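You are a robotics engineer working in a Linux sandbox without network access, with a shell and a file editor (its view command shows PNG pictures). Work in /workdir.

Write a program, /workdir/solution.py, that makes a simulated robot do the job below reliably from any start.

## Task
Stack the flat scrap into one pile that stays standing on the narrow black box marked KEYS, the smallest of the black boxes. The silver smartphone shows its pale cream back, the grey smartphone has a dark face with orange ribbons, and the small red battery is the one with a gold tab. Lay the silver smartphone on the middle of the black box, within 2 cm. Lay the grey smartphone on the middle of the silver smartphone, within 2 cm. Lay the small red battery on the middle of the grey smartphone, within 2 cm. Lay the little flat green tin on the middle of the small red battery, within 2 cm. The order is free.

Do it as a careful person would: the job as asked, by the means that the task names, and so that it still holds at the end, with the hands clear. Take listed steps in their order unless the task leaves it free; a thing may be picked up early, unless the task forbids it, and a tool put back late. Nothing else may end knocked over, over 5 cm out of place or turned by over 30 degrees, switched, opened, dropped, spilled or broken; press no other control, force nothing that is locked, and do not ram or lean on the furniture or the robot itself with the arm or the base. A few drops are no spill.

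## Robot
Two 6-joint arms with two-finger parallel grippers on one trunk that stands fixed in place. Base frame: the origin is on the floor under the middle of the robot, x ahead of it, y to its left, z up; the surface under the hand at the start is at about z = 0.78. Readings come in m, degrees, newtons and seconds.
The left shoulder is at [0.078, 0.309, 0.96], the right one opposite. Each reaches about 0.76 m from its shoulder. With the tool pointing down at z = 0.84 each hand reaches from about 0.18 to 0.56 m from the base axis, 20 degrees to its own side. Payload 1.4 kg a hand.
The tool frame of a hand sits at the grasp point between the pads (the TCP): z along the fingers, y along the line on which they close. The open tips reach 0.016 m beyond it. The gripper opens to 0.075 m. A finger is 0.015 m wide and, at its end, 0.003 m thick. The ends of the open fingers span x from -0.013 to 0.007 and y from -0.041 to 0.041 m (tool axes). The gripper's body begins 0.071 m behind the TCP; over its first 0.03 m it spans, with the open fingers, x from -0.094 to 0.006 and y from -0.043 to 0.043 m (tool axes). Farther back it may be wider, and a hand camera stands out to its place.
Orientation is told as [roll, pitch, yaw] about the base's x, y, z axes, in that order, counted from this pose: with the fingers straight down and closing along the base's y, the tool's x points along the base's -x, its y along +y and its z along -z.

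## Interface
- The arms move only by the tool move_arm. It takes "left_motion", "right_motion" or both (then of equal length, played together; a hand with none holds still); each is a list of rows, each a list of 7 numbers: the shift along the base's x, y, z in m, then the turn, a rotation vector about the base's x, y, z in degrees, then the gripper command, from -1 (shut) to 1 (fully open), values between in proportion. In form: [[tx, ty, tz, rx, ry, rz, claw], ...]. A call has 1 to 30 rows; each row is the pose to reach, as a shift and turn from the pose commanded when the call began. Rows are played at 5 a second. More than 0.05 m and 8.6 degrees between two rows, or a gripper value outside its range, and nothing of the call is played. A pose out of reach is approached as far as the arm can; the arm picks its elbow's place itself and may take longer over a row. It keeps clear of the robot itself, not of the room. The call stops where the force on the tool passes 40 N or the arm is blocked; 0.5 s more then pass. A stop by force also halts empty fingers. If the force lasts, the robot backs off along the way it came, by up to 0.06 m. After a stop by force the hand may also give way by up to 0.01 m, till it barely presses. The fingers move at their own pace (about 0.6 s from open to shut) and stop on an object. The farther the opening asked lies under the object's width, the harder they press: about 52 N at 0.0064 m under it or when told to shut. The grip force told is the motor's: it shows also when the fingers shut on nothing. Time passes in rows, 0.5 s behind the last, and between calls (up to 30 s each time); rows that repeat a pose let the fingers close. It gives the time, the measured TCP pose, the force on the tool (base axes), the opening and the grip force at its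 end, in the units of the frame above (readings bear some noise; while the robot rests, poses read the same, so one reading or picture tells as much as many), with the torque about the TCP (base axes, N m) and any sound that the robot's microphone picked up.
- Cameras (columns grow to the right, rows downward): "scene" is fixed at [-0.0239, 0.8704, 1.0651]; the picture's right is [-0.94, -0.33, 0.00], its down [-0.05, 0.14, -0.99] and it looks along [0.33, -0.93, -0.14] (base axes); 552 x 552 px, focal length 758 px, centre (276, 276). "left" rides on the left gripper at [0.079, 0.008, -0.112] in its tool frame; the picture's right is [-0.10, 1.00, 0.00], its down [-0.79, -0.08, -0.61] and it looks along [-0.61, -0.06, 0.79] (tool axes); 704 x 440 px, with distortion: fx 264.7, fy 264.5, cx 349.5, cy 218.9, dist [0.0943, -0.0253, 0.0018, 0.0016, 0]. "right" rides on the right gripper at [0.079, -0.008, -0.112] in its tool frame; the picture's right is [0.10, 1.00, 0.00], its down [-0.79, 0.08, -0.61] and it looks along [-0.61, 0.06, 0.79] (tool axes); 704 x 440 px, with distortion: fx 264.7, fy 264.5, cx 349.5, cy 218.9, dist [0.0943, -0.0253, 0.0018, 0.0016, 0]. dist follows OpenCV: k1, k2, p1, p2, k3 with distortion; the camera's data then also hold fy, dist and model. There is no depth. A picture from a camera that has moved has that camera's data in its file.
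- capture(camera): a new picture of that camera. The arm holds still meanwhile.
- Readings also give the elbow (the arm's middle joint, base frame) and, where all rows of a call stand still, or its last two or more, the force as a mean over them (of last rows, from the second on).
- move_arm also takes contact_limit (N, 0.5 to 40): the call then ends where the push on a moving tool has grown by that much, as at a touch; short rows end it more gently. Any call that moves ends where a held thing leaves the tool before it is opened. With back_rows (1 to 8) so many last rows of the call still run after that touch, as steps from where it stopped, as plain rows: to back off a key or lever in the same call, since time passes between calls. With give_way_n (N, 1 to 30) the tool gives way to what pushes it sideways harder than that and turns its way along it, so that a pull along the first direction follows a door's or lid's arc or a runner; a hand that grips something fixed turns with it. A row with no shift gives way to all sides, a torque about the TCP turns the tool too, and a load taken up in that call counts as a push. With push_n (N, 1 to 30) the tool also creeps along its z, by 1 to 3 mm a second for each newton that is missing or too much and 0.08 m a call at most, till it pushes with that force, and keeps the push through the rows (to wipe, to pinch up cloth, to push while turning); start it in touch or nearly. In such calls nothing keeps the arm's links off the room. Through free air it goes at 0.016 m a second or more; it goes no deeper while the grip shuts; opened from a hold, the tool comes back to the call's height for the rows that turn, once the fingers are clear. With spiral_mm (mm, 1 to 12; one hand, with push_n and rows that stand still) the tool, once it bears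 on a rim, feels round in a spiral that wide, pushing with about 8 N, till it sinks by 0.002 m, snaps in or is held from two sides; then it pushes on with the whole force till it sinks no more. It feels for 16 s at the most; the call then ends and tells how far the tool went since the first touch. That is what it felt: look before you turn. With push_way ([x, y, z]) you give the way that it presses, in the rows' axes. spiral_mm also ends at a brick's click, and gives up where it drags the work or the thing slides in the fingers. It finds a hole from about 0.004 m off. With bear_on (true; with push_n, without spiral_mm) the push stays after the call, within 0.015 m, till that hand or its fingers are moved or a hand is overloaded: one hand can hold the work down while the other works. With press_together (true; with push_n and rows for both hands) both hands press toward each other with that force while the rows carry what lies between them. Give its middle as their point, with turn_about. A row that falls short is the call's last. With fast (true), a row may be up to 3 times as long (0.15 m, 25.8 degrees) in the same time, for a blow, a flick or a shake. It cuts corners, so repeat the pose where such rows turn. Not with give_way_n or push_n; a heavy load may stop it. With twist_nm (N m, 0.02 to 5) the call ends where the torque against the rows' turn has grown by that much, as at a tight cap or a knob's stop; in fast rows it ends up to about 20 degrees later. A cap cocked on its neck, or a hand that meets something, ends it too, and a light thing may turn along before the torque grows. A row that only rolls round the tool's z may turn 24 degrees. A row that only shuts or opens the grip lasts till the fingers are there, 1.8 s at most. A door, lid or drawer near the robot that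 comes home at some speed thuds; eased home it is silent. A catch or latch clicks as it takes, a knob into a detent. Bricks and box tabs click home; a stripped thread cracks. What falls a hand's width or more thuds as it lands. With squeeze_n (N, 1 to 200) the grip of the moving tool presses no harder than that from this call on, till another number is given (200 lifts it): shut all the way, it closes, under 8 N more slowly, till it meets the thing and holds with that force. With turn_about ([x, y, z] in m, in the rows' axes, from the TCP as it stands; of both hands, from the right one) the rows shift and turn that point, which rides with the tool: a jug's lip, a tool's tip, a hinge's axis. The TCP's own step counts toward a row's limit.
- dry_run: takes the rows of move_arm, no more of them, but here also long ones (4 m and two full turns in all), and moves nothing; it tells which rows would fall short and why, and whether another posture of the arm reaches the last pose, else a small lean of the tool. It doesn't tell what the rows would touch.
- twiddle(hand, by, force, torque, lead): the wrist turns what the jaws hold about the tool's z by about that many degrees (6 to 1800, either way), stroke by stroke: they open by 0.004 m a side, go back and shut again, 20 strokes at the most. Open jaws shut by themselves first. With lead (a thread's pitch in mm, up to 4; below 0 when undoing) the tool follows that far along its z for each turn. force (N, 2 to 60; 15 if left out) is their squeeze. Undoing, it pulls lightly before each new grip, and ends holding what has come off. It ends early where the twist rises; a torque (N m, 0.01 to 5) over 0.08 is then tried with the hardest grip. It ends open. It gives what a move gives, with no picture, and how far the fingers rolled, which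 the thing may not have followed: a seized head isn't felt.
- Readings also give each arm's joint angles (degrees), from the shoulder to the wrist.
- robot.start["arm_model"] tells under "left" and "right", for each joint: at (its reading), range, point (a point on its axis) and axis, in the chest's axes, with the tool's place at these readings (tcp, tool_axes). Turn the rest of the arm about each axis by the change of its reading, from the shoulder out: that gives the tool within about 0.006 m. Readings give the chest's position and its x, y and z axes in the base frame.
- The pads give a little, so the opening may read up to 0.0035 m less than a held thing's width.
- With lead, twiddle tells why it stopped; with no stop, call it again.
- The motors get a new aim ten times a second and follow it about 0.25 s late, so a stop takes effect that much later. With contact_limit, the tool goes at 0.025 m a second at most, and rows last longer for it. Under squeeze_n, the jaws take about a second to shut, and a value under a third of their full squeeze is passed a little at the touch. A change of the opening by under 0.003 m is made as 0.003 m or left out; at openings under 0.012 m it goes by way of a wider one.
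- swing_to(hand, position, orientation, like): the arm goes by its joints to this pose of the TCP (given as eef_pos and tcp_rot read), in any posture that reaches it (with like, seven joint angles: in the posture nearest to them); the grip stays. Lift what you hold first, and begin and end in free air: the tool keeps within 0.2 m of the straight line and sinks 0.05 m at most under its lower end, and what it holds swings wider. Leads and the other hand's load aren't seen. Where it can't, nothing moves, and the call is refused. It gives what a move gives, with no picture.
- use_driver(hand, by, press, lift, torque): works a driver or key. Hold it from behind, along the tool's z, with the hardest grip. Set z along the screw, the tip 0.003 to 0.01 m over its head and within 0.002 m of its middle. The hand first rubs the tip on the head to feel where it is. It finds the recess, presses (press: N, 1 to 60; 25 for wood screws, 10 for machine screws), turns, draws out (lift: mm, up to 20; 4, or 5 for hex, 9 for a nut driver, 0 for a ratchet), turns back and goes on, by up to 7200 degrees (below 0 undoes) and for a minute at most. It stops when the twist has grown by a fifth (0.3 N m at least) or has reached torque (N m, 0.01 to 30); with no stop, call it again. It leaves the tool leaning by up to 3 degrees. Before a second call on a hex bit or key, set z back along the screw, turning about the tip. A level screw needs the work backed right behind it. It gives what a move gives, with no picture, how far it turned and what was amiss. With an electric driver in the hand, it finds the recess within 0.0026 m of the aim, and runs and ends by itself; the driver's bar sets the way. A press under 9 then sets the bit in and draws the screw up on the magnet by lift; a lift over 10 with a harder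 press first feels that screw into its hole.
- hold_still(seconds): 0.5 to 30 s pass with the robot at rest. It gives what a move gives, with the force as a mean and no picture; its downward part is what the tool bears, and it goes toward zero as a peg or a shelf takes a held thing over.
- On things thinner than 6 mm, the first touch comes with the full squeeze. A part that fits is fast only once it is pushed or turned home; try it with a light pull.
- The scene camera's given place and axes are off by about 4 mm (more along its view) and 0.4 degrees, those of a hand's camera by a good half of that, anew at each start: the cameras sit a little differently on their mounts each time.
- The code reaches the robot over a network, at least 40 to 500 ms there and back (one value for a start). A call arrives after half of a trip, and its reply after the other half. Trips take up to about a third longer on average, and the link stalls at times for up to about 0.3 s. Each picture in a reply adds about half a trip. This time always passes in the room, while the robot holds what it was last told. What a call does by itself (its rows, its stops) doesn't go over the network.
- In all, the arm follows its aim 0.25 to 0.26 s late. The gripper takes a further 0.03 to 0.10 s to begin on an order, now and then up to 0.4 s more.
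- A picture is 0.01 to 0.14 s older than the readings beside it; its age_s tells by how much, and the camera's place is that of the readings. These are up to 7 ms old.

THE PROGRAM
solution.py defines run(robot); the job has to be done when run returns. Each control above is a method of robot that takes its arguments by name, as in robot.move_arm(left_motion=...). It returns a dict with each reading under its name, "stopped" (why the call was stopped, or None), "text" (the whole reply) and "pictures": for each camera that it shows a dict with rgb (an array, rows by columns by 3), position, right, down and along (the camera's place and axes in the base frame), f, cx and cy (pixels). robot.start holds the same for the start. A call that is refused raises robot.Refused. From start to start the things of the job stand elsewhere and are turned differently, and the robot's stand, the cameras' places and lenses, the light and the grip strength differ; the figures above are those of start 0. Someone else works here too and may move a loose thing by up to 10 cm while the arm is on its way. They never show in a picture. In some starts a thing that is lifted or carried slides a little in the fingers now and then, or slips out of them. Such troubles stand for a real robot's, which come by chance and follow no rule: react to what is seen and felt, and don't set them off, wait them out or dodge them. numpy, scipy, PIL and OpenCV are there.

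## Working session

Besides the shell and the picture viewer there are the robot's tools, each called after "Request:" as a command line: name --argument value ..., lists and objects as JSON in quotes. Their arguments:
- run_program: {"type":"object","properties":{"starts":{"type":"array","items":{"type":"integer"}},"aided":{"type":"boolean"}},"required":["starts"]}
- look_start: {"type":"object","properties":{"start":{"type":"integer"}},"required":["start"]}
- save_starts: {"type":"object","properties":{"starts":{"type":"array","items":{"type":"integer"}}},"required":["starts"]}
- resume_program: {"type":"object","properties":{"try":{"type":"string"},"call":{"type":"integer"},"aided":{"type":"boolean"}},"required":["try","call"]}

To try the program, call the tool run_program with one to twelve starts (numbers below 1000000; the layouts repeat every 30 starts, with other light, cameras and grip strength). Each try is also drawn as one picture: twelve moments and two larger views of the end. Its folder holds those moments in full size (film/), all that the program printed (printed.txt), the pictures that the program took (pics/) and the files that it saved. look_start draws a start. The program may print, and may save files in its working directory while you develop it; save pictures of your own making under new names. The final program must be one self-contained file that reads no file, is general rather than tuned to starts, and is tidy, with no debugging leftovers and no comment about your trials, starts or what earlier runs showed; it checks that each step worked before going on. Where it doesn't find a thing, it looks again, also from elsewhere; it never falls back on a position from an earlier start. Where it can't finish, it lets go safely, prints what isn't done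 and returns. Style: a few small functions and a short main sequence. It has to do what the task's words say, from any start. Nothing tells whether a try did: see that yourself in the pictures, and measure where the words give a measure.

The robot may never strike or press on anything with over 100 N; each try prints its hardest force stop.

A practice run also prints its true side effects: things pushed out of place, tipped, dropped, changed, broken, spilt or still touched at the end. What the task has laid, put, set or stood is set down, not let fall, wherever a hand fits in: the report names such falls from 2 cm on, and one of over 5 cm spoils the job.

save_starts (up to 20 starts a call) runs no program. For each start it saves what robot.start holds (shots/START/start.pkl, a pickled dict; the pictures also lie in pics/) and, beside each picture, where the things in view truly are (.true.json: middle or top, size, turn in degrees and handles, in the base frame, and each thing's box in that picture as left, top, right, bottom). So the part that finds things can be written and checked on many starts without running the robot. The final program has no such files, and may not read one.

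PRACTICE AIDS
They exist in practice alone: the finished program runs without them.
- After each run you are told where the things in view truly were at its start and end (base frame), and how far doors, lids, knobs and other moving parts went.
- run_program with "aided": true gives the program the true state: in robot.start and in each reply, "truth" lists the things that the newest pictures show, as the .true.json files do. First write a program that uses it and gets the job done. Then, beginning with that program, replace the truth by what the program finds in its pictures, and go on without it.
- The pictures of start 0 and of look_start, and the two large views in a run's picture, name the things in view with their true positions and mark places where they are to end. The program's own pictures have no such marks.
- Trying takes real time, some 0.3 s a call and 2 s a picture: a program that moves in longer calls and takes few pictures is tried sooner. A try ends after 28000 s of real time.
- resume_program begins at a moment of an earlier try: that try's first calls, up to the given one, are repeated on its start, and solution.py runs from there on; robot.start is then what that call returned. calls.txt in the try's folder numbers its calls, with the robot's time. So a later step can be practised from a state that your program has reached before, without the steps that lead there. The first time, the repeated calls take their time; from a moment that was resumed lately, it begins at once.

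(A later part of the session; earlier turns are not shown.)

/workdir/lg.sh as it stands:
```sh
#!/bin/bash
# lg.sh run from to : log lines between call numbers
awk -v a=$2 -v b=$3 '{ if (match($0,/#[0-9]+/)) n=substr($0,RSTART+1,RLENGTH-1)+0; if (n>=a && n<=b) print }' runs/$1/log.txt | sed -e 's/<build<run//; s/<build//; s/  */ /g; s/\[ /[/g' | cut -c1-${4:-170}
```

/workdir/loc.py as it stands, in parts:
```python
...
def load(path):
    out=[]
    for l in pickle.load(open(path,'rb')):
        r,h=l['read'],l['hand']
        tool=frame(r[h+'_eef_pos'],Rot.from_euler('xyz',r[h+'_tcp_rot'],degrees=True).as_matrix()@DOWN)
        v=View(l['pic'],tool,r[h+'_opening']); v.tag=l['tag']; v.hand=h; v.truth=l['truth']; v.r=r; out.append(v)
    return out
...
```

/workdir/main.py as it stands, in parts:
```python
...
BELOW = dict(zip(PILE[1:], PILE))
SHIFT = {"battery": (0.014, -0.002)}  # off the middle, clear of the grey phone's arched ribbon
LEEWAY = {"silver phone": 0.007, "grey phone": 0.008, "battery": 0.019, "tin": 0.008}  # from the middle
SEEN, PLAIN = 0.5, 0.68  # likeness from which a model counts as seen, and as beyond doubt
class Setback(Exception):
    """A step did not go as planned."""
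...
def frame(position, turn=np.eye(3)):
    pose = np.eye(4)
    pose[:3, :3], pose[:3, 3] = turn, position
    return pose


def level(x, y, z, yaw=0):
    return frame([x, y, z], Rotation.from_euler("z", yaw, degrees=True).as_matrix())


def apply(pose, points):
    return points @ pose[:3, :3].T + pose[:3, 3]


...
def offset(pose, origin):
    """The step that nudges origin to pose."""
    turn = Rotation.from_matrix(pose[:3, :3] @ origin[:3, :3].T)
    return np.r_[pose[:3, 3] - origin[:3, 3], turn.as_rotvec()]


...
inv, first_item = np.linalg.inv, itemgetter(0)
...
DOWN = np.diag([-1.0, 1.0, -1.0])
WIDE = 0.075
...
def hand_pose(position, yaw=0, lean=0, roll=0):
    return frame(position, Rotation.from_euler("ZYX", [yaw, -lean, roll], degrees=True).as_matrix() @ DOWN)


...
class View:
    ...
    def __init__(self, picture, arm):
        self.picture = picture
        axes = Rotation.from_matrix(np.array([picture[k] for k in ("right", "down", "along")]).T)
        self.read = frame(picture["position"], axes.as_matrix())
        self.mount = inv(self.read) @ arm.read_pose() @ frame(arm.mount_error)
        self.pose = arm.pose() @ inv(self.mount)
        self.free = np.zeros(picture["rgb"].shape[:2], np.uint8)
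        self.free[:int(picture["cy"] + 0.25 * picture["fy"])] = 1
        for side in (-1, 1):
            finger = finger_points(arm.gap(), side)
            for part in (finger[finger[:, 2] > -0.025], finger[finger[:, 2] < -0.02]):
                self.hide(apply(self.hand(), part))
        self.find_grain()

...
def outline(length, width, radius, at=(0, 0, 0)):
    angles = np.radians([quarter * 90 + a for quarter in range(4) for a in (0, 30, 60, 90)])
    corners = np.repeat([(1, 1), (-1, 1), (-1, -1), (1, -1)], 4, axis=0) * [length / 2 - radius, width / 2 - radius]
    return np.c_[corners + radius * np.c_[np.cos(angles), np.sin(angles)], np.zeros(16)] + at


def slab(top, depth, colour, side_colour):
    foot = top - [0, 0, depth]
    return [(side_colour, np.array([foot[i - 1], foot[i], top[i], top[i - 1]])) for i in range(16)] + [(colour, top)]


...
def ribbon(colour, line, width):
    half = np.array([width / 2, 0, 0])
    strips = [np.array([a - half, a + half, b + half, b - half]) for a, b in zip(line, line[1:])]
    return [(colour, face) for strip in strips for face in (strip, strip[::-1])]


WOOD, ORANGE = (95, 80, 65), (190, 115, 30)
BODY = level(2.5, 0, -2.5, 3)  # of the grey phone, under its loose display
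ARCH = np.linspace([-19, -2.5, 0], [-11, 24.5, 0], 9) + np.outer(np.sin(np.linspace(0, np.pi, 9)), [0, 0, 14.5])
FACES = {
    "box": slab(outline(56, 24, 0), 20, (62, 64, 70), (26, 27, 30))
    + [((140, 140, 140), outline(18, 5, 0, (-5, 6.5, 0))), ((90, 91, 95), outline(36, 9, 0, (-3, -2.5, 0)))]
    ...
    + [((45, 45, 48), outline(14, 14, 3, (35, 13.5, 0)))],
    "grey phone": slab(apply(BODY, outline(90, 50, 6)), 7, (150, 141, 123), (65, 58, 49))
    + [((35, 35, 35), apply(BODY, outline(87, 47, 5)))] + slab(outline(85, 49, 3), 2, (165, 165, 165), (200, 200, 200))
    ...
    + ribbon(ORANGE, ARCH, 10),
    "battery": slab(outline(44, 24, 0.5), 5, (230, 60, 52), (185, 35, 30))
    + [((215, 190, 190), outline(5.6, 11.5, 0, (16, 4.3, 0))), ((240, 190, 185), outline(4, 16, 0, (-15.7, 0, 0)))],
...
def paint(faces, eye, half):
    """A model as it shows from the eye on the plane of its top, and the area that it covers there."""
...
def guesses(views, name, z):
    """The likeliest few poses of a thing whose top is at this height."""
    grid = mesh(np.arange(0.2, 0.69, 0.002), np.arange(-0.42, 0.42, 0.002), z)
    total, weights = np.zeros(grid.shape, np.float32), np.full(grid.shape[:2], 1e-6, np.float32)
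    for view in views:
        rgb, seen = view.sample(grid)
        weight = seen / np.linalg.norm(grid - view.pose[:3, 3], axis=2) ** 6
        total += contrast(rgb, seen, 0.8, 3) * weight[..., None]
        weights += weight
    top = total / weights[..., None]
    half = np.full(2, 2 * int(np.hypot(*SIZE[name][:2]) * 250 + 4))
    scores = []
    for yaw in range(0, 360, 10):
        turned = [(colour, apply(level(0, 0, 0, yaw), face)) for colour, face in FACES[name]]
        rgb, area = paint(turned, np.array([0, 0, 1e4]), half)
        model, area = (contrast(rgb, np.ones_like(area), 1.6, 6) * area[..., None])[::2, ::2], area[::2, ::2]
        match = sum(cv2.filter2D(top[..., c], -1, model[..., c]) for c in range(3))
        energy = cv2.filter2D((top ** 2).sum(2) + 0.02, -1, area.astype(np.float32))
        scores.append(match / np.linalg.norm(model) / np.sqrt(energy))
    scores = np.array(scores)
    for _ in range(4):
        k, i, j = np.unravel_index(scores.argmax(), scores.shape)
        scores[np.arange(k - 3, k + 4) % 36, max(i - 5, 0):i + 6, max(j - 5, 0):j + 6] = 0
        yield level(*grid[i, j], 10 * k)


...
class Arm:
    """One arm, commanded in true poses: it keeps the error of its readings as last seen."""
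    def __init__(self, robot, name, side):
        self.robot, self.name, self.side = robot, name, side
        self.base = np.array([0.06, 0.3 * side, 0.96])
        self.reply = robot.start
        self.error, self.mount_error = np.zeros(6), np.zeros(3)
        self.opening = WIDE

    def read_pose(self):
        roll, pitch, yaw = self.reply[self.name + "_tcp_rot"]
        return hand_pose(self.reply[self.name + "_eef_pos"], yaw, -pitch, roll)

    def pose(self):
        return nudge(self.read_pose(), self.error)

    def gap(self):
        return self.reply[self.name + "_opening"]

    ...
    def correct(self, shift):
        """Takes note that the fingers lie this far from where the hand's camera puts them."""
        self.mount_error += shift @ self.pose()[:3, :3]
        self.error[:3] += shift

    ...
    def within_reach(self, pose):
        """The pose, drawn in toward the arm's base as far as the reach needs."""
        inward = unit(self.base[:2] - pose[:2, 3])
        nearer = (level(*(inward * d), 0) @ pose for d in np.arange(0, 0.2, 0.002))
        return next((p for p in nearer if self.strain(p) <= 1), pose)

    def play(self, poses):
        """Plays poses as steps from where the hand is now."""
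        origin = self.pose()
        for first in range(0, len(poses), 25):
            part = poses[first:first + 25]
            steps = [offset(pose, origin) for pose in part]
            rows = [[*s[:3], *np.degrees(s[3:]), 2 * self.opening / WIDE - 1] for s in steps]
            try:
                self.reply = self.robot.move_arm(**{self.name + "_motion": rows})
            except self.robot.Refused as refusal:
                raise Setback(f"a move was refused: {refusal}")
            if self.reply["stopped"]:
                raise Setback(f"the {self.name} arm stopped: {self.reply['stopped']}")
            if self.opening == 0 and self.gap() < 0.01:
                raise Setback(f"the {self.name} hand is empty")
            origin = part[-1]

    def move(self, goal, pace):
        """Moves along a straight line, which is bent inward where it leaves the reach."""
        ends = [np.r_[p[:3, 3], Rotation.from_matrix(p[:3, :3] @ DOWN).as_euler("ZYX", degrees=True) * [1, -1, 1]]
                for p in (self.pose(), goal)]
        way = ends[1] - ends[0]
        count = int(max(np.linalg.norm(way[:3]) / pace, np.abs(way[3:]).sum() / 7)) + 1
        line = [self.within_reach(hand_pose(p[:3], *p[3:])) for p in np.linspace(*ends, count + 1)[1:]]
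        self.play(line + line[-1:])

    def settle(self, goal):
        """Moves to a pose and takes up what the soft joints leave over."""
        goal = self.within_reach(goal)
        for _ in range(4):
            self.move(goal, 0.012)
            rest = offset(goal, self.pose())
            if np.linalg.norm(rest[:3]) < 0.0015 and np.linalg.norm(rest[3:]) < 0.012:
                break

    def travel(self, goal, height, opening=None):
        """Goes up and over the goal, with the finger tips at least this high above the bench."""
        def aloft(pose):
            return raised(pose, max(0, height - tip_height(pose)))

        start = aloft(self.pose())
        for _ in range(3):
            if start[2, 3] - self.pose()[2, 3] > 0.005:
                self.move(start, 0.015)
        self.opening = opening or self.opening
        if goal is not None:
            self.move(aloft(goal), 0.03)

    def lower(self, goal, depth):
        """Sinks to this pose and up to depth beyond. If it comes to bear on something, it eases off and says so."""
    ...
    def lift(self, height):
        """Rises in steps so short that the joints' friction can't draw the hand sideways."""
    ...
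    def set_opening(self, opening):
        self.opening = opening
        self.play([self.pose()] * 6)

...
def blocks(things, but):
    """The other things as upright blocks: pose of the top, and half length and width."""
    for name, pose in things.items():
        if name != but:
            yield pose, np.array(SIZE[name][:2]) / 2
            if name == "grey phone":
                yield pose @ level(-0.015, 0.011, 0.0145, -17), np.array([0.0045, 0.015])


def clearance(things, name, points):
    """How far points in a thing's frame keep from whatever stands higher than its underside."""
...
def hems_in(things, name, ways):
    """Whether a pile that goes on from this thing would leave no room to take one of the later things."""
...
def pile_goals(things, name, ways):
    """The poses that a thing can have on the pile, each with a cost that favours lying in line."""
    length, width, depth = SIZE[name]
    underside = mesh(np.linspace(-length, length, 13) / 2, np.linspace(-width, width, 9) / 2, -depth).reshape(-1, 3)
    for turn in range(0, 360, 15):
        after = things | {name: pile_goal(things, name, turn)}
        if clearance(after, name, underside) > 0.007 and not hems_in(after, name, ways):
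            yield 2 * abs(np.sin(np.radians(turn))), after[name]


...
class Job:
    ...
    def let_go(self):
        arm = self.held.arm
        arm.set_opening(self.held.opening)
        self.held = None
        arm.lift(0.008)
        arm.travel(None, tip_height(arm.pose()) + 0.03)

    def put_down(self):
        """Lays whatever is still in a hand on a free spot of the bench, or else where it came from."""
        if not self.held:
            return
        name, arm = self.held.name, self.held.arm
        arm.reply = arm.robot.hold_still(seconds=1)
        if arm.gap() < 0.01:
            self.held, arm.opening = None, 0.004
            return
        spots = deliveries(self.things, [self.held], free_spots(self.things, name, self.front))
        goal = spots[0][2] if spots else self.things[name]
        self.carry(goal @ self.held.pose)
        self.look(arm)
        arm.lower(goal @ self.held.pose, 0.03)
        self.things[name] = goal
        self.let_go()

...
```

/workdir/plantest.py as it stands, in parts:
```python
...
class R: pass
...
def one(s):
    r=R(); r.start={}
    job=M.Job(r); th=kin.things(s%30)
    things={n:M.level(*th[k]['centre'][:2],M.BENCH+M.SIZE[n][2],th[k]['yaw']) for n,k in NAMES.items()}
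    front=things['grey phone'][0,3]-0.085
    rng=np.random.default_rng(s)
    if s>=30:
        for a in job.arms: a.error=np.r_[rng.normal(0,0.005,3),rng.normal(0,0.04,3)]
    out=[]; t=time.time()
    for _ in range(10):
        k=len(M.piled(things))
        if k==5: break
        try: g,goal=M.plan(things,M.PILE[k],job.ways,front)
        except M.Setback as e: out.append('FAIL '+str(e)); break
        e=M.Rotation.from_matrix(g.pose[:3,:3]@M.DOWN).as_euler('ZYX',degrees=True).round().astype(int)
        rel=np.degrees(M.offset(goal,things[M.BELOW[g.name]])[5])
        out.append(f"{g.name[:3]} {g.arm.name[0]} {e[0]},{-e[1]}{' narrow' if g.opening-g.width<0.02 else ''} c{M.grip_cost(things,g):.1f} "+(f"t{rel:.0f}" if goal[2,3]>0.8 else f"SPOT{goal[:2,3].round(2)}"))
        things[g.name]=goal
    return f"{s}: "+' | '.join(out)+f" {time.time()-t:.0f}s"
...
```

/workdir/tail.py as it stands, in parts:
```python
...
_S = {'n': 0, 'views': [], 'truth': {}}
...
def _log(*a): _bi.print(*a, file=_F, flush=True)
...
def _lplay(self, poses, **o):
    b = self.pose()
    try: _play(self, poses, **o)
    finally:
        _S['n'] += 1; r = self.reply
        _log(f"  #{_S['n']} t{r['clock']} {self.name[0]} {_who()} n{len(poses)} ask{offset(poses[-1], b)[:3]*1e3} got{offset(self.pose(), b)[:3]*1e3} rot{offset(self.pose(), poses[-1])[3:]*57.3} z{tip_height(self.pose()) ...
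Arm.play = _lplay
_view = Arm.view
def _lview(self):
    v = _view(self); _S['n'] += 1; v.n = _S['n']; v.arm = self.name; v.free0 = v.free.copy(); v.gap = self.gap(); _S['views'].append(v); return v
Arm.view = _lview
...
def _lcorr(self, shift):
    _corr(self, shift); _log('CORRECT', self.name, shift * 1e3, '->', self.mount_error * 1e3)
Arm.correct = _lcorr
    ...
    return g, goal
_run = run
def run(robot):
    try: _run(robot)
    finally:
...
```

```bash
cd /workdir && export OMP_NUM_THREADS=1 OPENBLAS_NUM_THREADS=1 && cp main.py main_v3.py && python - <<'E'
s=open('main.py').read()
def rep(a,b):
    global s
    assert s.count(a)==1,(s.count(a),a)
    s=s.replace(a,b)
def between(a,b): return s[s.index(a):s.index(b,s.index(a))]
# grey phone in the frame of its body
rep(between('    "grey phone": slab(apply(BODY','    "battery": slab('),'''    "grey phone": slab(outline(90, 50, 6, (0, 0, -2.5)), 7, (150, 141, 123), (65, 58, 49))
    + [((35, 35, 35), outline(87, 47, 5, (0, 0, -2.5)))] + moved(level(-2.5, 0, 0, -3), DISPLAY),
''')
rep('''BODY = level(2.5, 0, -2.5, 3)  # of the grey phone, under its loose display
''','')
rep('''FACES = {
''','''DISPLAY = (slab(outline(85, 49, 3), 2, (165, 165, 165), (200, 200, 200)) + [((35, 39, 46), outline(82.5, 46.5, 2))]
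           + [(ORANGE, outline(39, 9.6, 0, (-20.5, -16, 0)))] + ribbon(ORANGE, ARCH, 10))
FACES = {
''')
rep('''WOOD, ORANGE =''','''def moved(pose, faces):
    return [(colour, apply(pose, face)) for colour, face in faces]


WOOD, ORANGE =''')
rep('''        turned = [(colour, apply(level(0, 0, 0, yaw), face)) for colour, face in FACES[name]]
        rgb, area = paint(turned, np.array([0, 0, 1e4]), half)''','''        rgb, area = paint(moved(level(0, 0, 0, yaw), FACES[name]), np.array([0, 0, 1e4]), half)''')
rep('level(-0.015, 0.011, 0.0145, -17)','level(-0.017, 0.012, 0.0145, -20)')
rep('SHIFT = {"battery": (0.014, -0.002)}','SHIFT = {"battery": (0.011, -0.002)}')
rep('"battery": 0.019, "tin"','"battery": 0.017, "tin"')
# constant mount
rep(between('        self.picture = picture\n','        self.free = np.zeros'),'''        self.picture, self.mount = picture, arm.mount
        self.read, self.pose = arm.read_pose() @ inv(arm.mount), arm.pose() @ inv(arm.mount)
''')
rep('''        self.error, self.mount_error = np.zeros(6), np.zeros(3)
        self.opening = WIDE
''','''        self.error, self.opening = np.zeros(6), WIDE
        camera = robot.start["pictures"][name]
        axes = Rotation.from_matrix(np.array([camera[k] for k in ("right", "down", "along")]).T).as_matrix()
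        self.mount = inv(frame(camera["position"], axes)) @ self.read_pose()  # the hand in its camera's frame
''')
rep('''        self.mount_error += shift @ self.pose()[:3, :3]
''','''        self.mount = self.mount @ frame(shift @ self.pose()[:3, :3])
''')
rep(between('    def play(self, poses):','    def settle(self'),'''    def play(self, poses):
        """Plays poses as steps from where the hand is now."""
        steps = [offset(pose, self.pose()) for pose in poses]
        rows = [[*s[:3], *np.degrees(s[3:]), 2 * self.opening / WIDE - 1] for s in steps]
        try:
            self.reply = self.robot.move_arm(**{self.name + "_motion": rows})
        except self.robot.Refused as refusal:
            raise Setback(f"a move was refused: {refusal}")
        if self.reply["stopped"]:
            raise Setback(f"the {self.name} arm stopped: {self.reply['stopped']}")
        if self.opening == 0 and self.gap() < 0.01:
            raise Setback(f"the {self.name} hand is empty")

    def rest(self):
        """Waits till the arm has stopped swaying."""
        for _ in range(8):
            before = self.pose()
            self.reply = self.robot.hold_still(seconds=0.5)
            if np.linalg.norm(offset(self.pose(), before)[:3]) < 0.0005:
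                break

    def move(self, goal, pace):
        """Eases along a straight line, which is bent inward where it leaves the reach."""
        start, end = (np.r_[p[:3, 3], Rotation.from_matrix(p[:3, :3] @ DOWN).as_euler("ZYX", degrees=True) * [1, -1, 1]]
                      for p in (self.pose(), goal))
        rows = np.pi / 2 * max(np.linalg.norm((end - start)[:3]) / pace, abs(end - start)[3:].sum() / 7)
        legs = int(rows / 28) + 1
        shares = np.sin(np.linspace(0, np.pi / 2, int(rows / legs) + 2)[1:]) ** 2
        for leg in range(legs):
            line = start + np.outer((leg + np.r_[shares, 1]) / legs, end - start)
            self.play([self.within_reach(hand_pose(p[:3], *p[3:])) for p in line])

''')
rep('''            self.move(aloft(goal), 0.03)
''','''            self.move(aloft(goal), 0.03)
        self.rest()
''')
rep('''        arm.reply = arm.robot.hold_still(seconds=1)
''','''        arm.rest()
''')
rep('''        arm = self.held.arm
        arm.set_opening(self.held.opening)
''','''        """Opens the hand, with the finger tips raised just enough not to drag what is under them, and leaves."""
        arm = self.held.arm
        arm.lift(0.0008)
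        arm.set_opening(min(arm.gap() + 0.014, WIDE))
''')
open('main.py','w').write(s)
t=open('tail.py').read()
t=t.replace("'->', self.mount_error * 1e3","'->', self.mount[:3, 3] * 1e3")
t=t.replace("_view = Arm.view","""_rest = Arm.rest
def _lrest(self):
    b = self.pose(); c = self.reply['clock']; _rest(self); k = max(1, round((self.reply['clock'] - c) / 0.8)); _S['n'] += k
    if np.linalg.norm(offset(self.pose(), b)[:3]) > 0.0005: _log('  REST', k, offset(self.pose(), b) * _U)
Arm.rest = _lrest
_view = Arm.view""")
open('tail.py','w').write(t)
p=open('plantest.py').read()
p=p.replace("r=R(); r.start={}","r=R(); r.start=pickle.load(open(f'shots/{s%30}/start.pkl','rb'))")
open('plantest.py','w').write(p)
E
grep -n "def _lrest" -B2 -A4 tail.py; python plantest.py 30 60 | cut -c1-150
```

```text
26-Arm.play = _lplay
27-_rest = Arm.rest
28:def _lrest(self):
29-    b = self.pose(); c = self.reply['clock']; _rest(self); k = max(1, round((self.reply['clock'] - c) / 0.8)); _S['n'] += k
30-    if np.linalg.norm(offset(self.pose(), b)[:3]) > 0.0005: _log('  REST', k, offset(self.pose(), b) * _U)
31-Arm.rest = _lrest
32-_view = Arm.view
30: sil l 0,0 c0.0 t0 | gre r 180,0 c0.0 t0 | bat r 90,0 c1.2 t45 | tin r 0,0 c0.0 t105 0s
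31: sil l 180,0 c0.0 t-150 | gre r 180,10 c0.5 t180 | bat l 90,20 c2.4 t45 | tin r -90,10 c1.5 t180 0s
32: sil l 0,20 c1.0 t0 | gre r 0,0 c0.0 t0 | bat l 90,30 c2.0 t-135 | tin r 90,10 c1.0 t180 0s
33: sil r 180,0 c0.6 t-30 | gre r 0,0 c2.2 t180 | bat r 90,10 c1.2 t-135 | tin r 90,0 c0.5 t0 0s
34: sil l 180,0 c0.0 t0 | gre r 180,0 c0.0 t180 | bat l 90,0 c0.7 t-90 | tin r -90,0 c0.7 t-15 0s
35: sil l 0,30 c1.5 t0 | gre r 180,0 c0.0 t-15 | bat r 90,20 c1.8 t45 | tin r 180,0 c0.0 t105 0s
36: sil l 0,0 c0.0 t-165 | gre r 180,30 c2.3 t0 | bat l 90,0 c0.5 t-90 | tin r -90,0 c0.5 t-15 0s
37: sil l 0,0 c0.0 t-15 | gre r 180,0 c0.0 t180 | bat r 90,20 c2.1 t45 | tin r 90,30 c2.9 t0 0s
38: sil l 180,0 c0.7 t0 | gre r 180,0 c0.0 t0 | bat l 90,20 c1.9 t45 | tin r -90,0 c0.6 t-165 0s
39: sil l 0,0 c0.0 t0 | gre r 180,10 c0.5 t180 | bat l 90,10 c1.0 t45 | tin r 90,10 c1.0 t0 0s
40: sil l 0,20 c1.7 t180 | gre r 180,0 c0.0 t0 | bat l 90,0 c0.5 t60 | tin r 90,0 c0.8 t0 0s
41: sil l 0,0 c0.0 t0 | gre r 180,10 c0.5 t0 | bat l 90,20 c1.6 t-135 | tin r 90,20 c1.6 t180 0s
42: sil r 180,30 c2.6 t0 | gre r 0,0 c0.0 t180 | bat r 90,30 c2.6 t-135 | tin r -90,20 c1.8 t180 0s
43: sil l 180,0 c1.8 t0 | gre r 180,0 c0.0 t150 | bat l 90,0 c1.9 t-135 | tin l 0,30 c1.7 t120 0s
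44: sil l 0,0 c0.0 t0 | gre r 180,0 c0.0 t0 | bat l 90,20 c1.5 t-135 | tin r 0,0 c0.0 t150 0s
45: sil l 0,0 c0.0 t0 | gre r 180,0 c0.0 t180 | bat l 90,0 c0.5 t45 | tin r -90,0 c0.5 t-165 0s
46: sil l 0,0 c0.0 t0 | gre r 180,10 c0.5 t180 | bat l 90,10 c1.0 t45 | tin l 0,30 c1.5 t135 0s
47: sil l 0,10 c0.5 t0 | gre r 0,0 c0.0 t0 | bat r 90,20 c1.5 t45 | tin r 0,20 c1.9 t-45 0s
48: sil l 0,20 c1.0 t180 | gre r 180,0 c0.0 t180 | bat l 90,20 c1.5 t45 | tin r 90,10 c1.1 t0 0s
49: sil l 0,0 narrow c3.7 t0 | gre r 180,0 c0.0 t180 | bat l 90,0 c0.5 t45 | tin r -90,0 c0.5 t0 0s
50: sil r 180,10 c0.6 t0 | gre r 180,0 c0.0 t0 | bat r 90,0 c1.8 t45 | tin r 0,0 c0.0 t-30 0s
51: sil l 0,0 c0.0 t15 | gre r 180,0 c0.0 t180 | bat r 90,0 c0.8 t45 | tin r 90,0 c0.5 t15 0s
52: sil l 180,0 c0.0 t180 | gre r 180,0 c0.0 t0 | bat l 90,0 narrow c3.3 t-120 | tin r 90,10 c1.1 t180 0s
53: sil l 180,0 c0.0 t0 | gre r 180,10 c0.5 t180 | bat l 90,10 c1.2 t45 | tin l -90,0 c0.5 t15 1s
54: sil l 0,0 c0.0 t0 | gre r 180,0 c0.0 t0 | bat l 90,0 c0.5 t45 | tin r 90,0 c0.5 t15 0s
55: sil l 0,10 c0.5 t180 | gre r 180,10 c0.5 t0 | bat l 90,10 c1.0 t-135 | tin l 0,20 c1.0 t135 0s
56: sil l 0,0 c0.0 t-30 | gre r 180,20 c1.8 t0 | bat l 90,0 c0.8 t-135 | tin r 90,10 c1.0 t180 0s
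57: gre r 0,0 c2.1 SPOT[0.35 0.02] | sil l 0,20 c1.0 t180 | gre r 180,0 c0.0 t0 | bat r 90,10 c2.5 t45 | tin r 90,0 c0.5 t15 1s
58: sil l 180,0 c0.0 t180 | gre r 180,10 c0.5 t180 | bat l 90,0 c0.5 t-90 | tin r -90,10 c1.0 t-15 0s
59: sil l 0,10 c0.5 t180 | gre r 180,0 c0.0 t180 | bat l 90,0 c0.5 t45 | tin r -90,0 c1.5 t0 0s
```

```bash
cd /workdir && export OMP_NUM_THREADS=1 OPENBLAS_NUM_THREADS=1 && python - <<'E'
s=open('main.py').read()
def rep(a,b):
    global s
    assert s.count(a)==1,(s.count(a),a)
    s=s.replace(a,b)
rep('''each with a cost that favours lying in line."""''','''each with a cost that favours room and lying in line."""''')
rep('''        if clearance(after, name, underside) > 0.007 and not hems_in(after, name, ways):
            yield 2 * abs(np.sin(np.radians(turn))), after[name]''','''        room = clearance(after, name, underside)
        if room > 0.006 and not hems_in(after, name, ways):
            yield 2 * abs(np.sin(np.radians(turn))) + 300 * max(0.011 - room, 0), after[name]''')
open('main.py','w').write(s)
t=open('tail.py').read()
t=t.replace("_S['n'] += 1; r = self.reply","r = self.reply").replace("_S['n'] += 1; v.n","v.n")
t=t.replace("c = self.reply['clock']; _rest(self); k = max(1, round((self.reply['clock'] - c) / 0.8)); _S['n'] += k","c = _S['n']; _rest(self); k = _S['n'] - c")
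t=t.replace("_run = run\ndef run(robot):\n    try: _run(robot)","""class _Proxy:
    def __init__(s, r): s.r = r; s.start = r.start; s.Refused = r.Refused
    def __getattr__(s, k):
        def f(**a):
            _S['n'] += 1; return getattr(s.r, k)(**a)
        return f
_run = run
def run(robot):
    try: _run(_Proxy(robot))""")
open('tail.py','w').write(t)
E
python plantest.py 0 30 | cut -c1-150 | grep -n "FAIL\|SPOT\|narrow"; cat main.py tail.py > solution.py; python -c "import solution"
```

```text
20:19: sil l 0,0 narrow c3.7 t0 | gre r 180,0 c0.0 t180 | bat l 90,0 c0.5 t60 | tin r -90,0 c0.5 t180 0s
23:22: sil l 0,0 c0.0 t180 | gre r 180,0 c0.0 t0 | bat l 90,0 narrow c3.3 t-120 | tin r 90,10 c1.1 t180 0s
28:27: gre r 0,0 c1.5 SPOT[0.35 0.02] | sil l 0,20 c1.0 t180 | gre r 180,0 c0.0 t0 | bat r 90,10 c2.5 t60 | tin r 90,0 c0.5 t0 1s
```

Request:
run_program --starts '[31,32,35,36,37,46,55,52]'

```text
start 31: the program ran to its end; ended at 682 s after 431 calls; force stops 0; side effects: none; picture: runs/011_start31/film.png
truly, at the start (base frame, m): old smartphone middle [0.48, 0.202, 0.784], turned -90.0 degrees; spares box middle [0.462, -0.022, 0.79], turned -178.0 degrees; old smartphone middle [0.42, -0.17, 0.783], turned -90.0 degrees; small scrap battery middle [0.587, 0.125, 0.782], turned -90.0 degrees; solder wick tin middle [0.544, -0.195, 0.783], turned -166.0 degrees; phone display middle [0.42, -0.168, 0.795], turned -93.0 degrees; iron cord middle [0.652, -0.302, 0.786]
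truly, at the end (base frame, m): old smartphone middle [0.463, -0.02, 0.804], turned 2.0 degrees; spares box middle [0.463, -0.022, 0.79], turned -178.0 degrees; old smartphone middle [0.465, -0.02, 0.811], turned 179.0 degrees; small scrap battery middle [0.454, -0.02, 0.82], turned -120.0 degrees; solder wick tin middle [0.452, -0.023, 0.826], turned -135.0 degrees; iron cord middle [0.652, -0.302, 0.786]; soldering iron middle [0.665, -0.574, 0.811], turned 0.0 degrees
truly, parts that move: station heat knob turns from -120 (shut) to 120 (open) degrees: -120 at the start, -120 to -120 on the way, -120 at the end; station power switch turns from -10 (shut) to 10 (open) degrees: -10 at the start, -10 to -10 on the way, -10 at the end
#56 Setback: the left arm stopped: stopped in row 22 (left hand): the held thing left the tool; the commanded pose
#244 Setback: the battery has moved.
#431 The pile stands.

start 32: the program ran to its end; ended at 1032 s after 509 calls; force stops 0; side effects: none; picture: runs/011_start32/film.png
truly, at the start (base frame, m): old smartphone middle [0.469, 0.078, 0.784], turned -90.0 degrees; spares box middle [0.422, -0.051, 0.79], turned -42.0 degrees; old smartphone middle [0.42, -0.17, 0.783], turned -90.0 degrees; small scrap battery middle [0.565, 0.13, 0.782], turned -90.0 degrees; solder wick tin middle [0.509, -0.191, 0.783], turned -22.0 degrees; phone display middle [0.42, -0.168, 0.795], turned -93.0 degrees; iron cord middle [0.652, -0.302, 0.786]; SIM adapter middle [0.732, -0.277, 0.781], turned 4.0 degrees; station heat knob middle [0.749, -0.286, 0.807], turned to -120.0 degrees (shut -120.0, open 120.0)
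truly, at the end (base frame, m): old smartphone middle [0.422, -0.051, 0.804], turned -42.0 degrees; spares box middle [0.423, -0.051, 0.79], turned -42.0 degrees; old smartphone middle [0.421, -0.051, 0.811], turned -42.0 degrees; small scrap battery middle [0.626, 0.052, 0.782], turned -92.0 degrees; solder wick tin middle [0.509, -0.191, 0.783], turned -22.0 degrees; phone display middle [0.419, -0.049, 0.823], turned -45.0 degrees; iron cord middle [0.652, -0.302, 0.786]; soldering iron middle [0.665, -0.574, 0.811], turned 0.0 degrees
truly, parts that move: station heat knob turns from -120 (shut) to 120 (open) degrees: -120 at the start, -120 to -120 on the way, -120 at the end; station power switch turns from -10 (shut) to 10 (open) degrees: -10 at the start, -10 to -10 on the way, -10 at the end
#175 Setback: the battery has moved.
#201 Setback: no way to move the battery.
#223 Setback: no way to move the battery.
#245 Setback: no way to move the battery.
#267 Setback: no way to move the battery.
#289 Setback: no way to move the battery.
#311 Setback: no way to move the battery.
#333 Setback: no way to move the battery.
#355 Setback: no way to move the battery.
#377 Setback: no way to move the battery.
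#399 Setback: no way to move the battery.
#421 Setback: no way to move the battery.
#443 Setback: no way to move the battery.
#465 Setback: no way to move the battery.
#487 Setback: no way to move the battery.
#509 Setback: no way to move the battery.
#509
  Not done: the pile is unchecked or lacks these things:
  battery
  tin

start 35: the program ran to its end; ended at 697 s after 397 calls; force stops 0; side effects: none; picture: runs/011_start35/film.png
truly, at the start (base frame, m): old smartphone middle [0.429, 0.175, 0.784], turned -90.0 degrees; spares box middle [0.495, -0.107, 0.79], turned -35.0 degrees; old smartphone middle [0.37, -0.22, 0.783], turned -90.0 degrees; small scrap battery middle [0.472, 0.021, 0.782], turned -90.0 degrees; solder wick tin middle [0.437, -0.169, 0.783], turned 145.0 degrees; phone display middle [0.37, -0.218, 0.795], turned -93.0 degrees; masking tape roll middle [0.668, 0.299, 0.928], turned 0.0 degrees; iron cord middle [0.602, -0.352, 0.786]; card reader middle [0.651, 0.268, 0.784], turned -178.0 degrees
truly, at the end (base frame, m): old smartphone middle [0.497, -0.108, 0.804], turned -35.0 degrees; spares box middle [0.494, -0.11, 0.79], turned -40.0 degrees; old smartphone middle [0.496, -0.109, 0.811], turned -52.0 degrees; small scrap battery middle [0.501, -0.12, 0.82], turned 10.0 degrees; solder wick tin middle [0.502, -0.121, 0.826], turned 96.0 degrees; iron cord middle [0.602, -0.352, 0.786]; masking tape roll middle [0.668, 0.299, 0.928], turned 0.0 degrees; phone display middle [0.495, -0.108, 0.823], turned -53.0 degrees; card reader middle [0.651, 0.268, 0.784], turned -178.0 degrees
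truly, parts that move: station heat knob turns from -120 (shut) to 120 (open) degrees: -120 at the start, -120 to -120 on the way, -120 at the end; station power switch turns from -10 (shut) to 10 (open) degrees: -10 at the start, -10 to -10 on the way, -10 at the end
#22 Setback: the box isn't seen.
#44 Setback: the box isn't seen.
#66 Setback: the box isn't seen.
#397 The pile stands.

start 36: the program ran to its end; ended at 257 s after 177 calls; force stops 0; side effects: none; picture: runs/011_start36/film.png
truly, at the start (base frame, m): old smartphone middle [0.339, 0.236, 0.784], turned -90.0 degrees; spares box middle [0.405, -0.077, 0.79], turned 7.0 degrees; old smartphone middle [0.32, -0.12, 0.783], turned -90.0 degrees; small scrap battery middle [0.321, 0.153, 0.782], turned -90.0 degrees; solder wick tin middle [0.479, -0.106, 0.783], turned 10.0 degrees; phone display middle [0.32, -0.118, 0.795], turned -93.0 degrees; charging socket middle [0.545, 0.276, 0.781], turned -40.0 degrees; USB cable plug middle [0.618, 0.278, 0.898], turned -92.0 degrees; charging socket middle [0.555, 0.095, 0.781], turned -80.0 degrees; USB cable plug middle [0.639, 0.28, 0.863], turned -100.0 degrees; USB cable middle [0.62, 0.282, 1.118]; flux syringe middle [0.628, 0.292, 0.789], turned -155.0 degrees; USB cable plug middle [0.66, 0.268, 0.859], turned -90.0 degrees; USB cable middle [0.639, 0.288, 1.101]; masking tape roll middle [0.618, 0.399, 0.928], turned 0.0 degrees; card reader middle [0.601, 0.368, 0.784], turned -178.0 degrees
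truly, at the end (base frame, m): old smartphone middle [0.408, -0.077, 0.804], turned -156.0 degrees; spares box middle [0.405, -0.077, 0.79], turned 7.0 degrees; old smartphone middle [0.404, -0.078, 0.811], turned -159.0 degrees; small scrap battery middle [0.321, 0.153, 0.782], turned -90.0 degrees; solder wick tin middle [0.479, -0.106, 0.783], turned 10.0 degrees; charging socket middle [0.555, 0.095, 0.781], turned -80.0 degrees; phone display middle [0.407, -0.077, 0.823], turned -159.0 degrees
truly, parts that move: station heat knob turns from -120 (shut) to 120 (open) degrees: -120 at the start, -120 to -120 on the way, -120 at the end; station power switch turns from -10 (shut) to 10 (open) degrees: -10 at the start, -10 to -10 on the way, -10 at the end
#161 Setback: a move was refused: row 1 steps farther than a row can; nothing moved.
#162 Setback: a move was refused: row 1 steps farther than a row can; nothing moved.
#163 Setback: a move was refused: row 1 steps farther than a row can; nothing moved.
#164 Setback: a move was refused: row 1 steps farther than a row can; nothing moved.
#165 Setback: a move was refused: row 1 steps farther than a row can; nothing moved.
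#166 Setback: a move was refused: row 1 steps farther than a row can; nothing moved.
#167 Setback: a move was refused: row 1 steps farther than a row can; nothing moved.
#168 Setback: a move was refused: row 1 steps farther than a row can; nothing moved.
#169 Setback: a move was refused: row 1 steps farther than a row can; nothing moved.
#170 Setback: a move was refused: row 1 steps farther than a row can; nothing moved.
#171 Setback: a move was refused: row 1 steps farther than a row can; nothing moved.
#172 Setback: a move was refused: row 1 steps farther than a row can; nothing moved.
#173 Setback: a move was refused: row 1 steps farther than a row can; nothing moved.
#174 Setback: a move was refused: row 1 steps farther than a row can; nothing moved.
#175 Setback: a move was refused: row 1 steps farther than a row can; nothing moved.
#176 Setback: a move was refused: row 1 steps farther than a row can; nothing moved.
#177
  Not done: the pile is unchecked or lacks these things:
  battery
  tin

start 37: the program ran to its end; ended at 605 s after 374 calls; force stops 0; side effects: none; picture: runs/011_start37/film.png
truly, at the start (base frame, m): old smartphone middle [0.439, 0.188, 0.784], turned -90.0 degrees; spares box middle [0.409, -0.063, 0.79], turned 76.0 degrees; old smartphone middle [0.42, -0.17, 0.783], turned -90.0 degrees; small scrap battery middle [0.448, 0.052, 0.782], turned -90.0 degrees; solder wick tin middle [0.56, -0.053, 0.783], turned -11.0 degrees; phone display middle [0.42, -0.168, 0.795], turned -93.0 degrees; iron cord middle [0.652, -0.302, 0.786]
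truly, at the end (base frame, m): old smartphone middle [0.412, -0.064, 0.804], turned 62.0 degrees; spares box middle [0.409, -0.063, 0.79], turned 76.0 degrees; old smartphone middle [0.411, -0.065, 0.811], turned 60.0 degrees; small scrap battery middle [0.417, -0.055, 0.82], turned 123.0 degrees; solder wick tin middle [0.415, -0.055, 0.826], turned -59.0 degrees; phone display middle [0.41, -0.067, 0.823], turned 60.0 degrees; iron cord middle [0.652, -0.302, 0.786]; soldering iron middle [0.665, -0.574, 0.811], turned 0.0 degrees
truly, parts that move: station heat knob turns from -120 (shut) to 120 (open) degrees: -120 at the start, -120 to -120 on the way, -120 at the end; station power switch turns from -10 (shut) to 10 (open) degrees: -10 at the start, -10 to -10 on the way, -10 at the end
#261 Setback: the tin has moved.
#374 The pile stands.

start 46: the program ran to its end; ended at 608 s after 400 calls; force stops 0; side effects: none; picture: runs/011_start46/film.png
truly, at the start (base frame, m): old smartphone middle [0.425, 0.202, 0.784], turned -90.0 degrees; spares box middle [0.38, 0.014, 0.79], turned 39.0 degrees; old smartphone middle [0.37, -0.12, 0.783], turned -90.0 degrees; small scrap battery middle [0.46, 0.049, 0.782], turned -90.0 degrees; solder wick tin middle [0.539, 0.02, 0.783], turned -17.0 degrees; phone display middle [0.37, -0.118, 0.795], turned -93.0 degrees; masking tape roll middle [0.668, 0.399, 0.928], turned 0.0 degrees; iron cord middle [0.602, -0.252, 0.786]
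truly, at the end (base frame, m): old smartphone middle [0.382, 0.015, 0.804], turned 40.0 degrees; spares box middle [0.381, 0.014, 0.79], turned 39.0 degrees; old smartphone middle [0.383, 0.014, 0.811], turned -143.0 degrees; small scrap battery middle [0.374, 0.011, 0.82], turned -80.0 degrees; solder wick tin middle [0.377, 0.006, 0.826], turned 22.0 degrees; soldering iron middle [0.615, -0.524, 0.811], turned 0.0 degrees; masking tape roll middle [0.668, 0.399, 0.928], turned 0.0 degrees; iron rest middle [0.615, -0.515, 0.8], turned -90.0 degrees; iron cord middle [0.602, -0.252, 0.786]
truly, parts that move: station heat knob turns from -120 (shut) to 120 (open) degrees: -120 at the start, -120 to -120 on the way, -120 at the end; station power switch turns from -10 (shut) to 10 (open) degrees: -10 at the start, -10 to -10 on the way, -10 at the end
#24 Setback: the box isn't seen.
#46 Setback: the box isn't seen.
#400 The pile stands.

start 55: the program ran to its end; ended at 595 s after 419 calls; force stops 0; side effects: none; picture: runs/011_start55/film.png
truly, at the start (base frame, m): old smartphone middle [0.392, 0.151, 0.784], turned -90.0 degrees; spares box middle [0.412, -0.026, 0.79], turned 122.0 degrees; old smartphone middle [0.37, -0.12, 0.783], turned -90.0 degrees; small scrap battery middle [0.517, 0.193, 0.782], turned -90.0 degrees; solder wick tin middle [0.515, 0.016, 0.783], turned -21.0 degrees; phone display middle [0.37, -0.118, 0.795], turned -93.0 degrees; charging socket middle [0.605, 0.095, 0.781], turned -80.0 degrees; USB cable middle [0.67, 0.282, 1.118]; USB cable middle [0.689, 0.288, 1.101]; masking tape roll middle [0.668, 0.399, 0.928], turned 0.0 degrees; flux syringe middle [0.678, 0.292, 0.789], turned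 -155.0 degrees; USB cable middle [0.711, 0.284, 1.096]; USB cable middle [0.734, 0.325, 1.095]; cleaning brush middle [0.709, 0.32, 0.786], turned -170.0 degrees
truly, at the end (base frame, m): old smartphone middle [0.414, -0.024, 0.804], turned -59.0 degrees; spares box middle [0.413, -0.026, 0.79], turned 122.0 degrees; old smartphone middle [0.414, -0.025, 0.811], turned -62.0 degrees; small scrap battery middle [0.418, -0.035, 0.82], turned -165.0 degrees; solder wick tin middle [0.422, -0.033, 0.826], turned 16.0 degrees; soldering iron middle [0.615, -0.524, 0.811], turned 0.0 degrees; iron rest middle [0.615, -0.515, 0.8], turned -90.0 degrees; iron cord middle [0.602, -0.252, 0.786]; card reader middle [0.651, 0.368, 0.784], turned -178.0 degrees
truly, parts that move: station heat knob turns from -120 (shut) to 120 (open) degrees: -120 at the start, -120 to -120 on the way, -120 at the end; station power switch turns from -10 (shut) to 10 (open) degrees: -10 at the start, -10 to -10 on the way, -10 at the end
#59 Setback: the left arm stopped: stopped in row 8 (left hand): the held thing left the tool; the commanded pose 
#419 The pile stands.

start 52: the program ran to its end; ended at 452 s after 355 calls; force stops 0; side effects: none; picture: runs/011_start52/film.png
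truly, at the start (base frame, m): old smartphone middle [0.483, 0.174, 0.784], turned -90.0 degrees; spares box middle [0.353, -0.055, 0.79], turned 61.0 degrees; old smartphone middle [0.37, -0.17, 0.783], turned -90.0 degrees; small scrap battery middle [0.351, 0.039, 0.782], turned -90.0 degrees; solder wick tin middle [0.466, -0.061, 0.783], turned -82.0 degrees; phone display middle [0.37, -0.168, 0.795], turned -93.0 degrees; iron cord middle [0.602, -0.302, 0.786]; charging socket middle [0.605, 0.045, 0.781], turned -80.0 degrees; SIM adapter middle [0.682, -0.277, 0.781], turned 4.0 degrees; station heat knob middle [0.699, -0.286, 0.807], turned to -120.0 degrees (shut -120.0, open 120.0); plastic card middle [0.715, -0.244, 0.78], turned -178.0 degrees; masking tape roll middle [0.668, 0.349, 0.928], turned 0.0 degrees; sticker film middle [0.728, -0.197, 0.781], turned -166.0 degrees; station power switch middle [0.735, -0.27, 0.813], turned to -10.0 degrees (shut -10.0, open 10.0); SIM adapter middle [0.746, -0.154, 0.78], turned -147.0 degrees; soldering station middle [0.738, -0.306, 0.805], turned -148.0 degrees
truly, at the end (base frame, m): old smartphone middle [0.353, -0.053, 0.804], turned 61.0 degrees; spares box middle [0.353, -0.055, 0.79], turned 61.0 degrees; old smartphone middle [0.355, -0.052, 0.811], turned -122.0 degrees; small scrap battery middle [0.349, -0.063, 0.82], turned 121.0 degrees; solder wick tin middle [0.35, -0.06, 0.826], turned -60.0 degrees; iron cord middle [0.602, -0.302, 0.786]; soldering iron middle [0.615, -0.574, 0.811], turned 0.0 degrees; iron rest middle [0.615, -0.565, 0.8], turned -90.0 degrees; phone display middle [0.356, -0.051, 0.823], turned -122.0 degrees; card reader middle [0.651, 0.318, 0.784], turned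 -178.0 degrees; speaker board middle [0.575, -0.7, 0.781], turned -90.0 degrees
truly, parts that move: station heat knob turns from -120 (shut) to 120 (open) degrees: -120 at the start, -120 to -120 on the way, -120 at the end; station power switch turns from -10 (shut) to 10 (open) degrees: -10 at the start, -10 to -10 on the way, -10 at the end
#355 The pile stands.
```

```bash
cd /workdir; ./lg.sh 011_start36 152 162 175; echo; ./lg.sh 011_start35 20 66 150 | grep -i "box\|SURVEY " ; echo; ./lg.sh 011_start46 20 70 150 | grep -i "box\|^SURVEY"
```

```text
 #152 t235.7 r move<travel<let_go n5 ask[0. 0. 30.] got[-1.2 -1. 26. ] rot[-0.2 0.4 0. ] z67.5 F[-0.2, 0.3, -2.7] o0.0629 g0.0
LOOK #154 specks 1411 change[0.3 0.5 0. 0.1 0. 0.1] err[1.2 -2.7 -3. -3.1 0.7 2.5] tipz 67.7
 FIT locate<confirm<place grey phone s=0.78 own[2.1 -0.3 0. 0. 0. 0.3] at[403.9 -74.7 817.5 -157.7 0. 0. ]
PLAN battery right [-90. 0. 0.] open 0.066 strain 0.92 0 to [392.9 -77. 822.5 82.3 0. 0. ] cpu 0.1
 #155 t238.9 r move<travel<pick n2 ask[0. 0. 7.3] got[0.2 0. 7.4] rot[-0. 0. -0.] z75.1 F[0.5, -0.2, -1.6] o0.0629 g0.1
 #156 t243.9 r move<travel<pick n21 ask[-38.5 117.6 -0.8] got[-36.3 117.7 10.5] rot[-0.6 3.1 -1.1] z86.1 F[-3.2, -4.6, -1.3] o0.066 g0.0
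 #157 t249.0 r move<travel<pick n21 ask[-40.8 117.5 -12. ] got[-33.5 132.2 -10.9] rot[2.4 1.8 0.8] z75.9 F[1.1, 4.3, -0.5] o0.066 g0.0
 REST 2 [-0.9 -0.9 -2. -0.3 0.1 0. ]
LOOK #160 specks 959 change[7.2 5.6 -2.4 1.6 -1. 0.4] err[8.4 2.9 -5.4 -1.5 -0.3 2.8] tipz 71.6
 FIT locate<confirm<pick battery s=0.89 own[0.1 -0.6 0. 0. 0. 0.2] at[324.4 159.4 785. -91.6 0. 0. ]
 #161 t251.5 r move<settle<pick n7 ask[-14.2 -19.5 -36.7] got[0. 0. 0.] rot[3.7 0.9 1. ] z71.6 F[0.5, 0.8, 0.1] o0.066 g0.1
!!! Setback: a move was refused: row 1 steps farther than a row can; nothing moved.
 #162 t251.5 r move<travel<survey n4 ask[-37. -64.1 28.4] got[0. 0. 0.] rot[-0. 0. -0.] z71.6 F[0.5, 0.8, 0.1] o0.066 g0.1
!!! Setback: a move was refused: row 1 steps farther than a row can; nothing moved.

SURVEY 6161 front 0.295
 FIT locate<find_all<survey box s=0.25 own[2.2 -3.2 -8.1 13.9 5.5 -1.1] at[270.8 -108.5 791.9 87.1 5.5 13.9]
FOUND box None
!!! Setback: the box isn't seen.
 #23 t64.8 r move<travel<survey n21 ask[3.5 366.7 -11.8] got[4.9 363.8 -11. ] rot[0.8 -0.4 0.4] z174.7 F[-3.7, -3.3, -1.0] o0.075 g0.0
 #26 t70.1 r move<travel<survey n11 ask[168.4 -76.9 -10.9] got[164.9 -72.1 -8. ] rot[1. 0.2 0.1] z165.9 F[-6.0, -1.8, -2.0] o0.075 g0.0
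 #29 t75.6 r move<travel<survey n12 ask[-156.5 -114.7 17.1] got[-152. -116.6 12.4] rot[-1.3 -0.1 -0.2] z179.3 F[3.2, 1.7, 1.5] o0.075 g0.0
 #34 t87.5 l move<travel<survey n21 ask[-1.3 -372.6 -10.6] got[-1. -372.7 -10.8] rot[-1. 0.1 0.2] z173.8 F[-3.5, 4.1, -1.7] o0.075 g0.0
 #37 t92.8 l move<travel<survey n11 ask[169.4 79.9 -9.7] got[167.5 78.4 -6.7] rot[0.6 -0. 0.3] z166.0 F[0.7, -1.1, 1.2] o0.075 g0.2
 #40 t98.3 l move<travel<survey n12 ask[-158.1 111.5 17.1] got[-153.2 112.7 12.5] rot[0.2 -0.2 -0.2] z179.3 F[3.3, -1.5, 0.9] o0.075 g0.0
SURVEY 25216 front 0.28
 FIT locate<find_all<survey tin s=0.85 own[0. 0. 0. 0. 0. 0.3] at[439.7 -166.1 786. 145.7 0. 0. ]
 FIT locate<find_all<survey battery s=0.84 own[-0. -0. 0. 0. 0. 0.1] at[474.4 24.2 785. -90.5 0. 0. ]
 FIT locate<find_all<survey grey phone s=0.77 own[0.1 -0.1 0. 0. 0. -0.1] at[373.2 -217.9 789.5 -90.3 0. 0. ]
 FIT locate<find_all<survey silver phone s=0.85 own[-0.1 0. 0. 0. 0. 0.1] at[430.2 178.2 788. -89.6 0. 0. ]
 FIT locate<find_all<survey box s=0.23 own[-0.8 -0.5 -1.4 6. 2.4 -0. ] at[268.7 -94.7 798.6 88.1 2.4 6. ]
FOUND box None
!!! Setback: the box isn't seen.
 #45 t115.3 r move<travel<survey n19 ask[-27.4 330.3 -9.9] got[-28.1 326.8 -8.2] rot[0.3 0. 0.5] z175.7 F[-2.2, -2.5, -0.8] o0.075 g0.1
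 #48 t120.7 r move<travel<survey n11 ask[170.7 -76.6 -11.7] got[169.6 -72.6 -10.8] rot[1.1 0.1 -0.2] z163.9 F[-4.0, -1.0, -0.9] o0.075 g0.0
 #51 t126.2 r move<travel<survey n12 ask[-159. -114. 19.1] got[-153.5 -115.1 17.9] rot[-0.8 -0.4 0. ] z182.7 F[2.4, 0.9, 1.1] o0.075 g0.1
 #56 t137.1 l move<travel<survey n19 ask[-24.4 -330.4 -11.8] got[-22.8 -327. -11.8] rot[-0.3 0.2 -0.3] z174.1 F[-2.2, 3.5, -1.4] o0.075 g0.1
 #59 t142.4 l move<travel<survey n11 ask[168.4 76.7 -10. ] got[166.4 72.8 -9. ] rot[0.2 -0.1 0.5] z164.1 F[-4.5, 0.8, -1.6] o0.075 g0.1
 #62 t148.1 l move<travel<survey n12 ask[-158.1 113.9 18.9] got[-152. 113.2 17.1] rot[-0.1 -0.4 -0.2] z182.2 F[2.3, -1.6, 1.4] o0.075 g0.1
SURVEY 22820 front 0.294
 FIT locate<find_all<survey tin s=0.83 own[0. 0. 0. 0. 0. 0.1] at[439.7 -166.1 786. 145.8 0. 0. ]
 FIT locate<find_all<survey battery s=0.84 own[-0. 0.1 0. 0. 0. -0.3] at[474.5 24.2 785. -90.7 0. 0. ]
 FIT locate<find_all<survey grey phone s=0.76 own[-0.1 0. 0. 0. 0. 0.5] at[373.2 -217.9 789.5 -89.8 0. 0. ]
 FIT locate<find_all<survey silver phone s=0.82 own[0.1 -0.1 0. 0. 0. -0.1] at[430. 178.1 788. -89.6 0. 0. ]
 FIT locate<find_all<survey box s=0.25 own[0.6 -0.6 -2.3 -4.2 -0. -0.3] at[264.1 58.4 797.7 90.3 -0. -4.2]
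FOUND box None
!!! Setback: the box isn't seen.

SURVEY 4078 front 0.295
FOUND box None
!!! Setback: the box isn't seen.
SURVEY 17433 front 0.293
FOUND box None
!!! Setback: the box isn't seen.
SURVEY 15074 front 0.294
 guess box s=0.75 at[385.9 8.3 800. 38.3 0. 0. ]
FOUND box [385.9 8.3 800. 38.3 0. 0. ]
```

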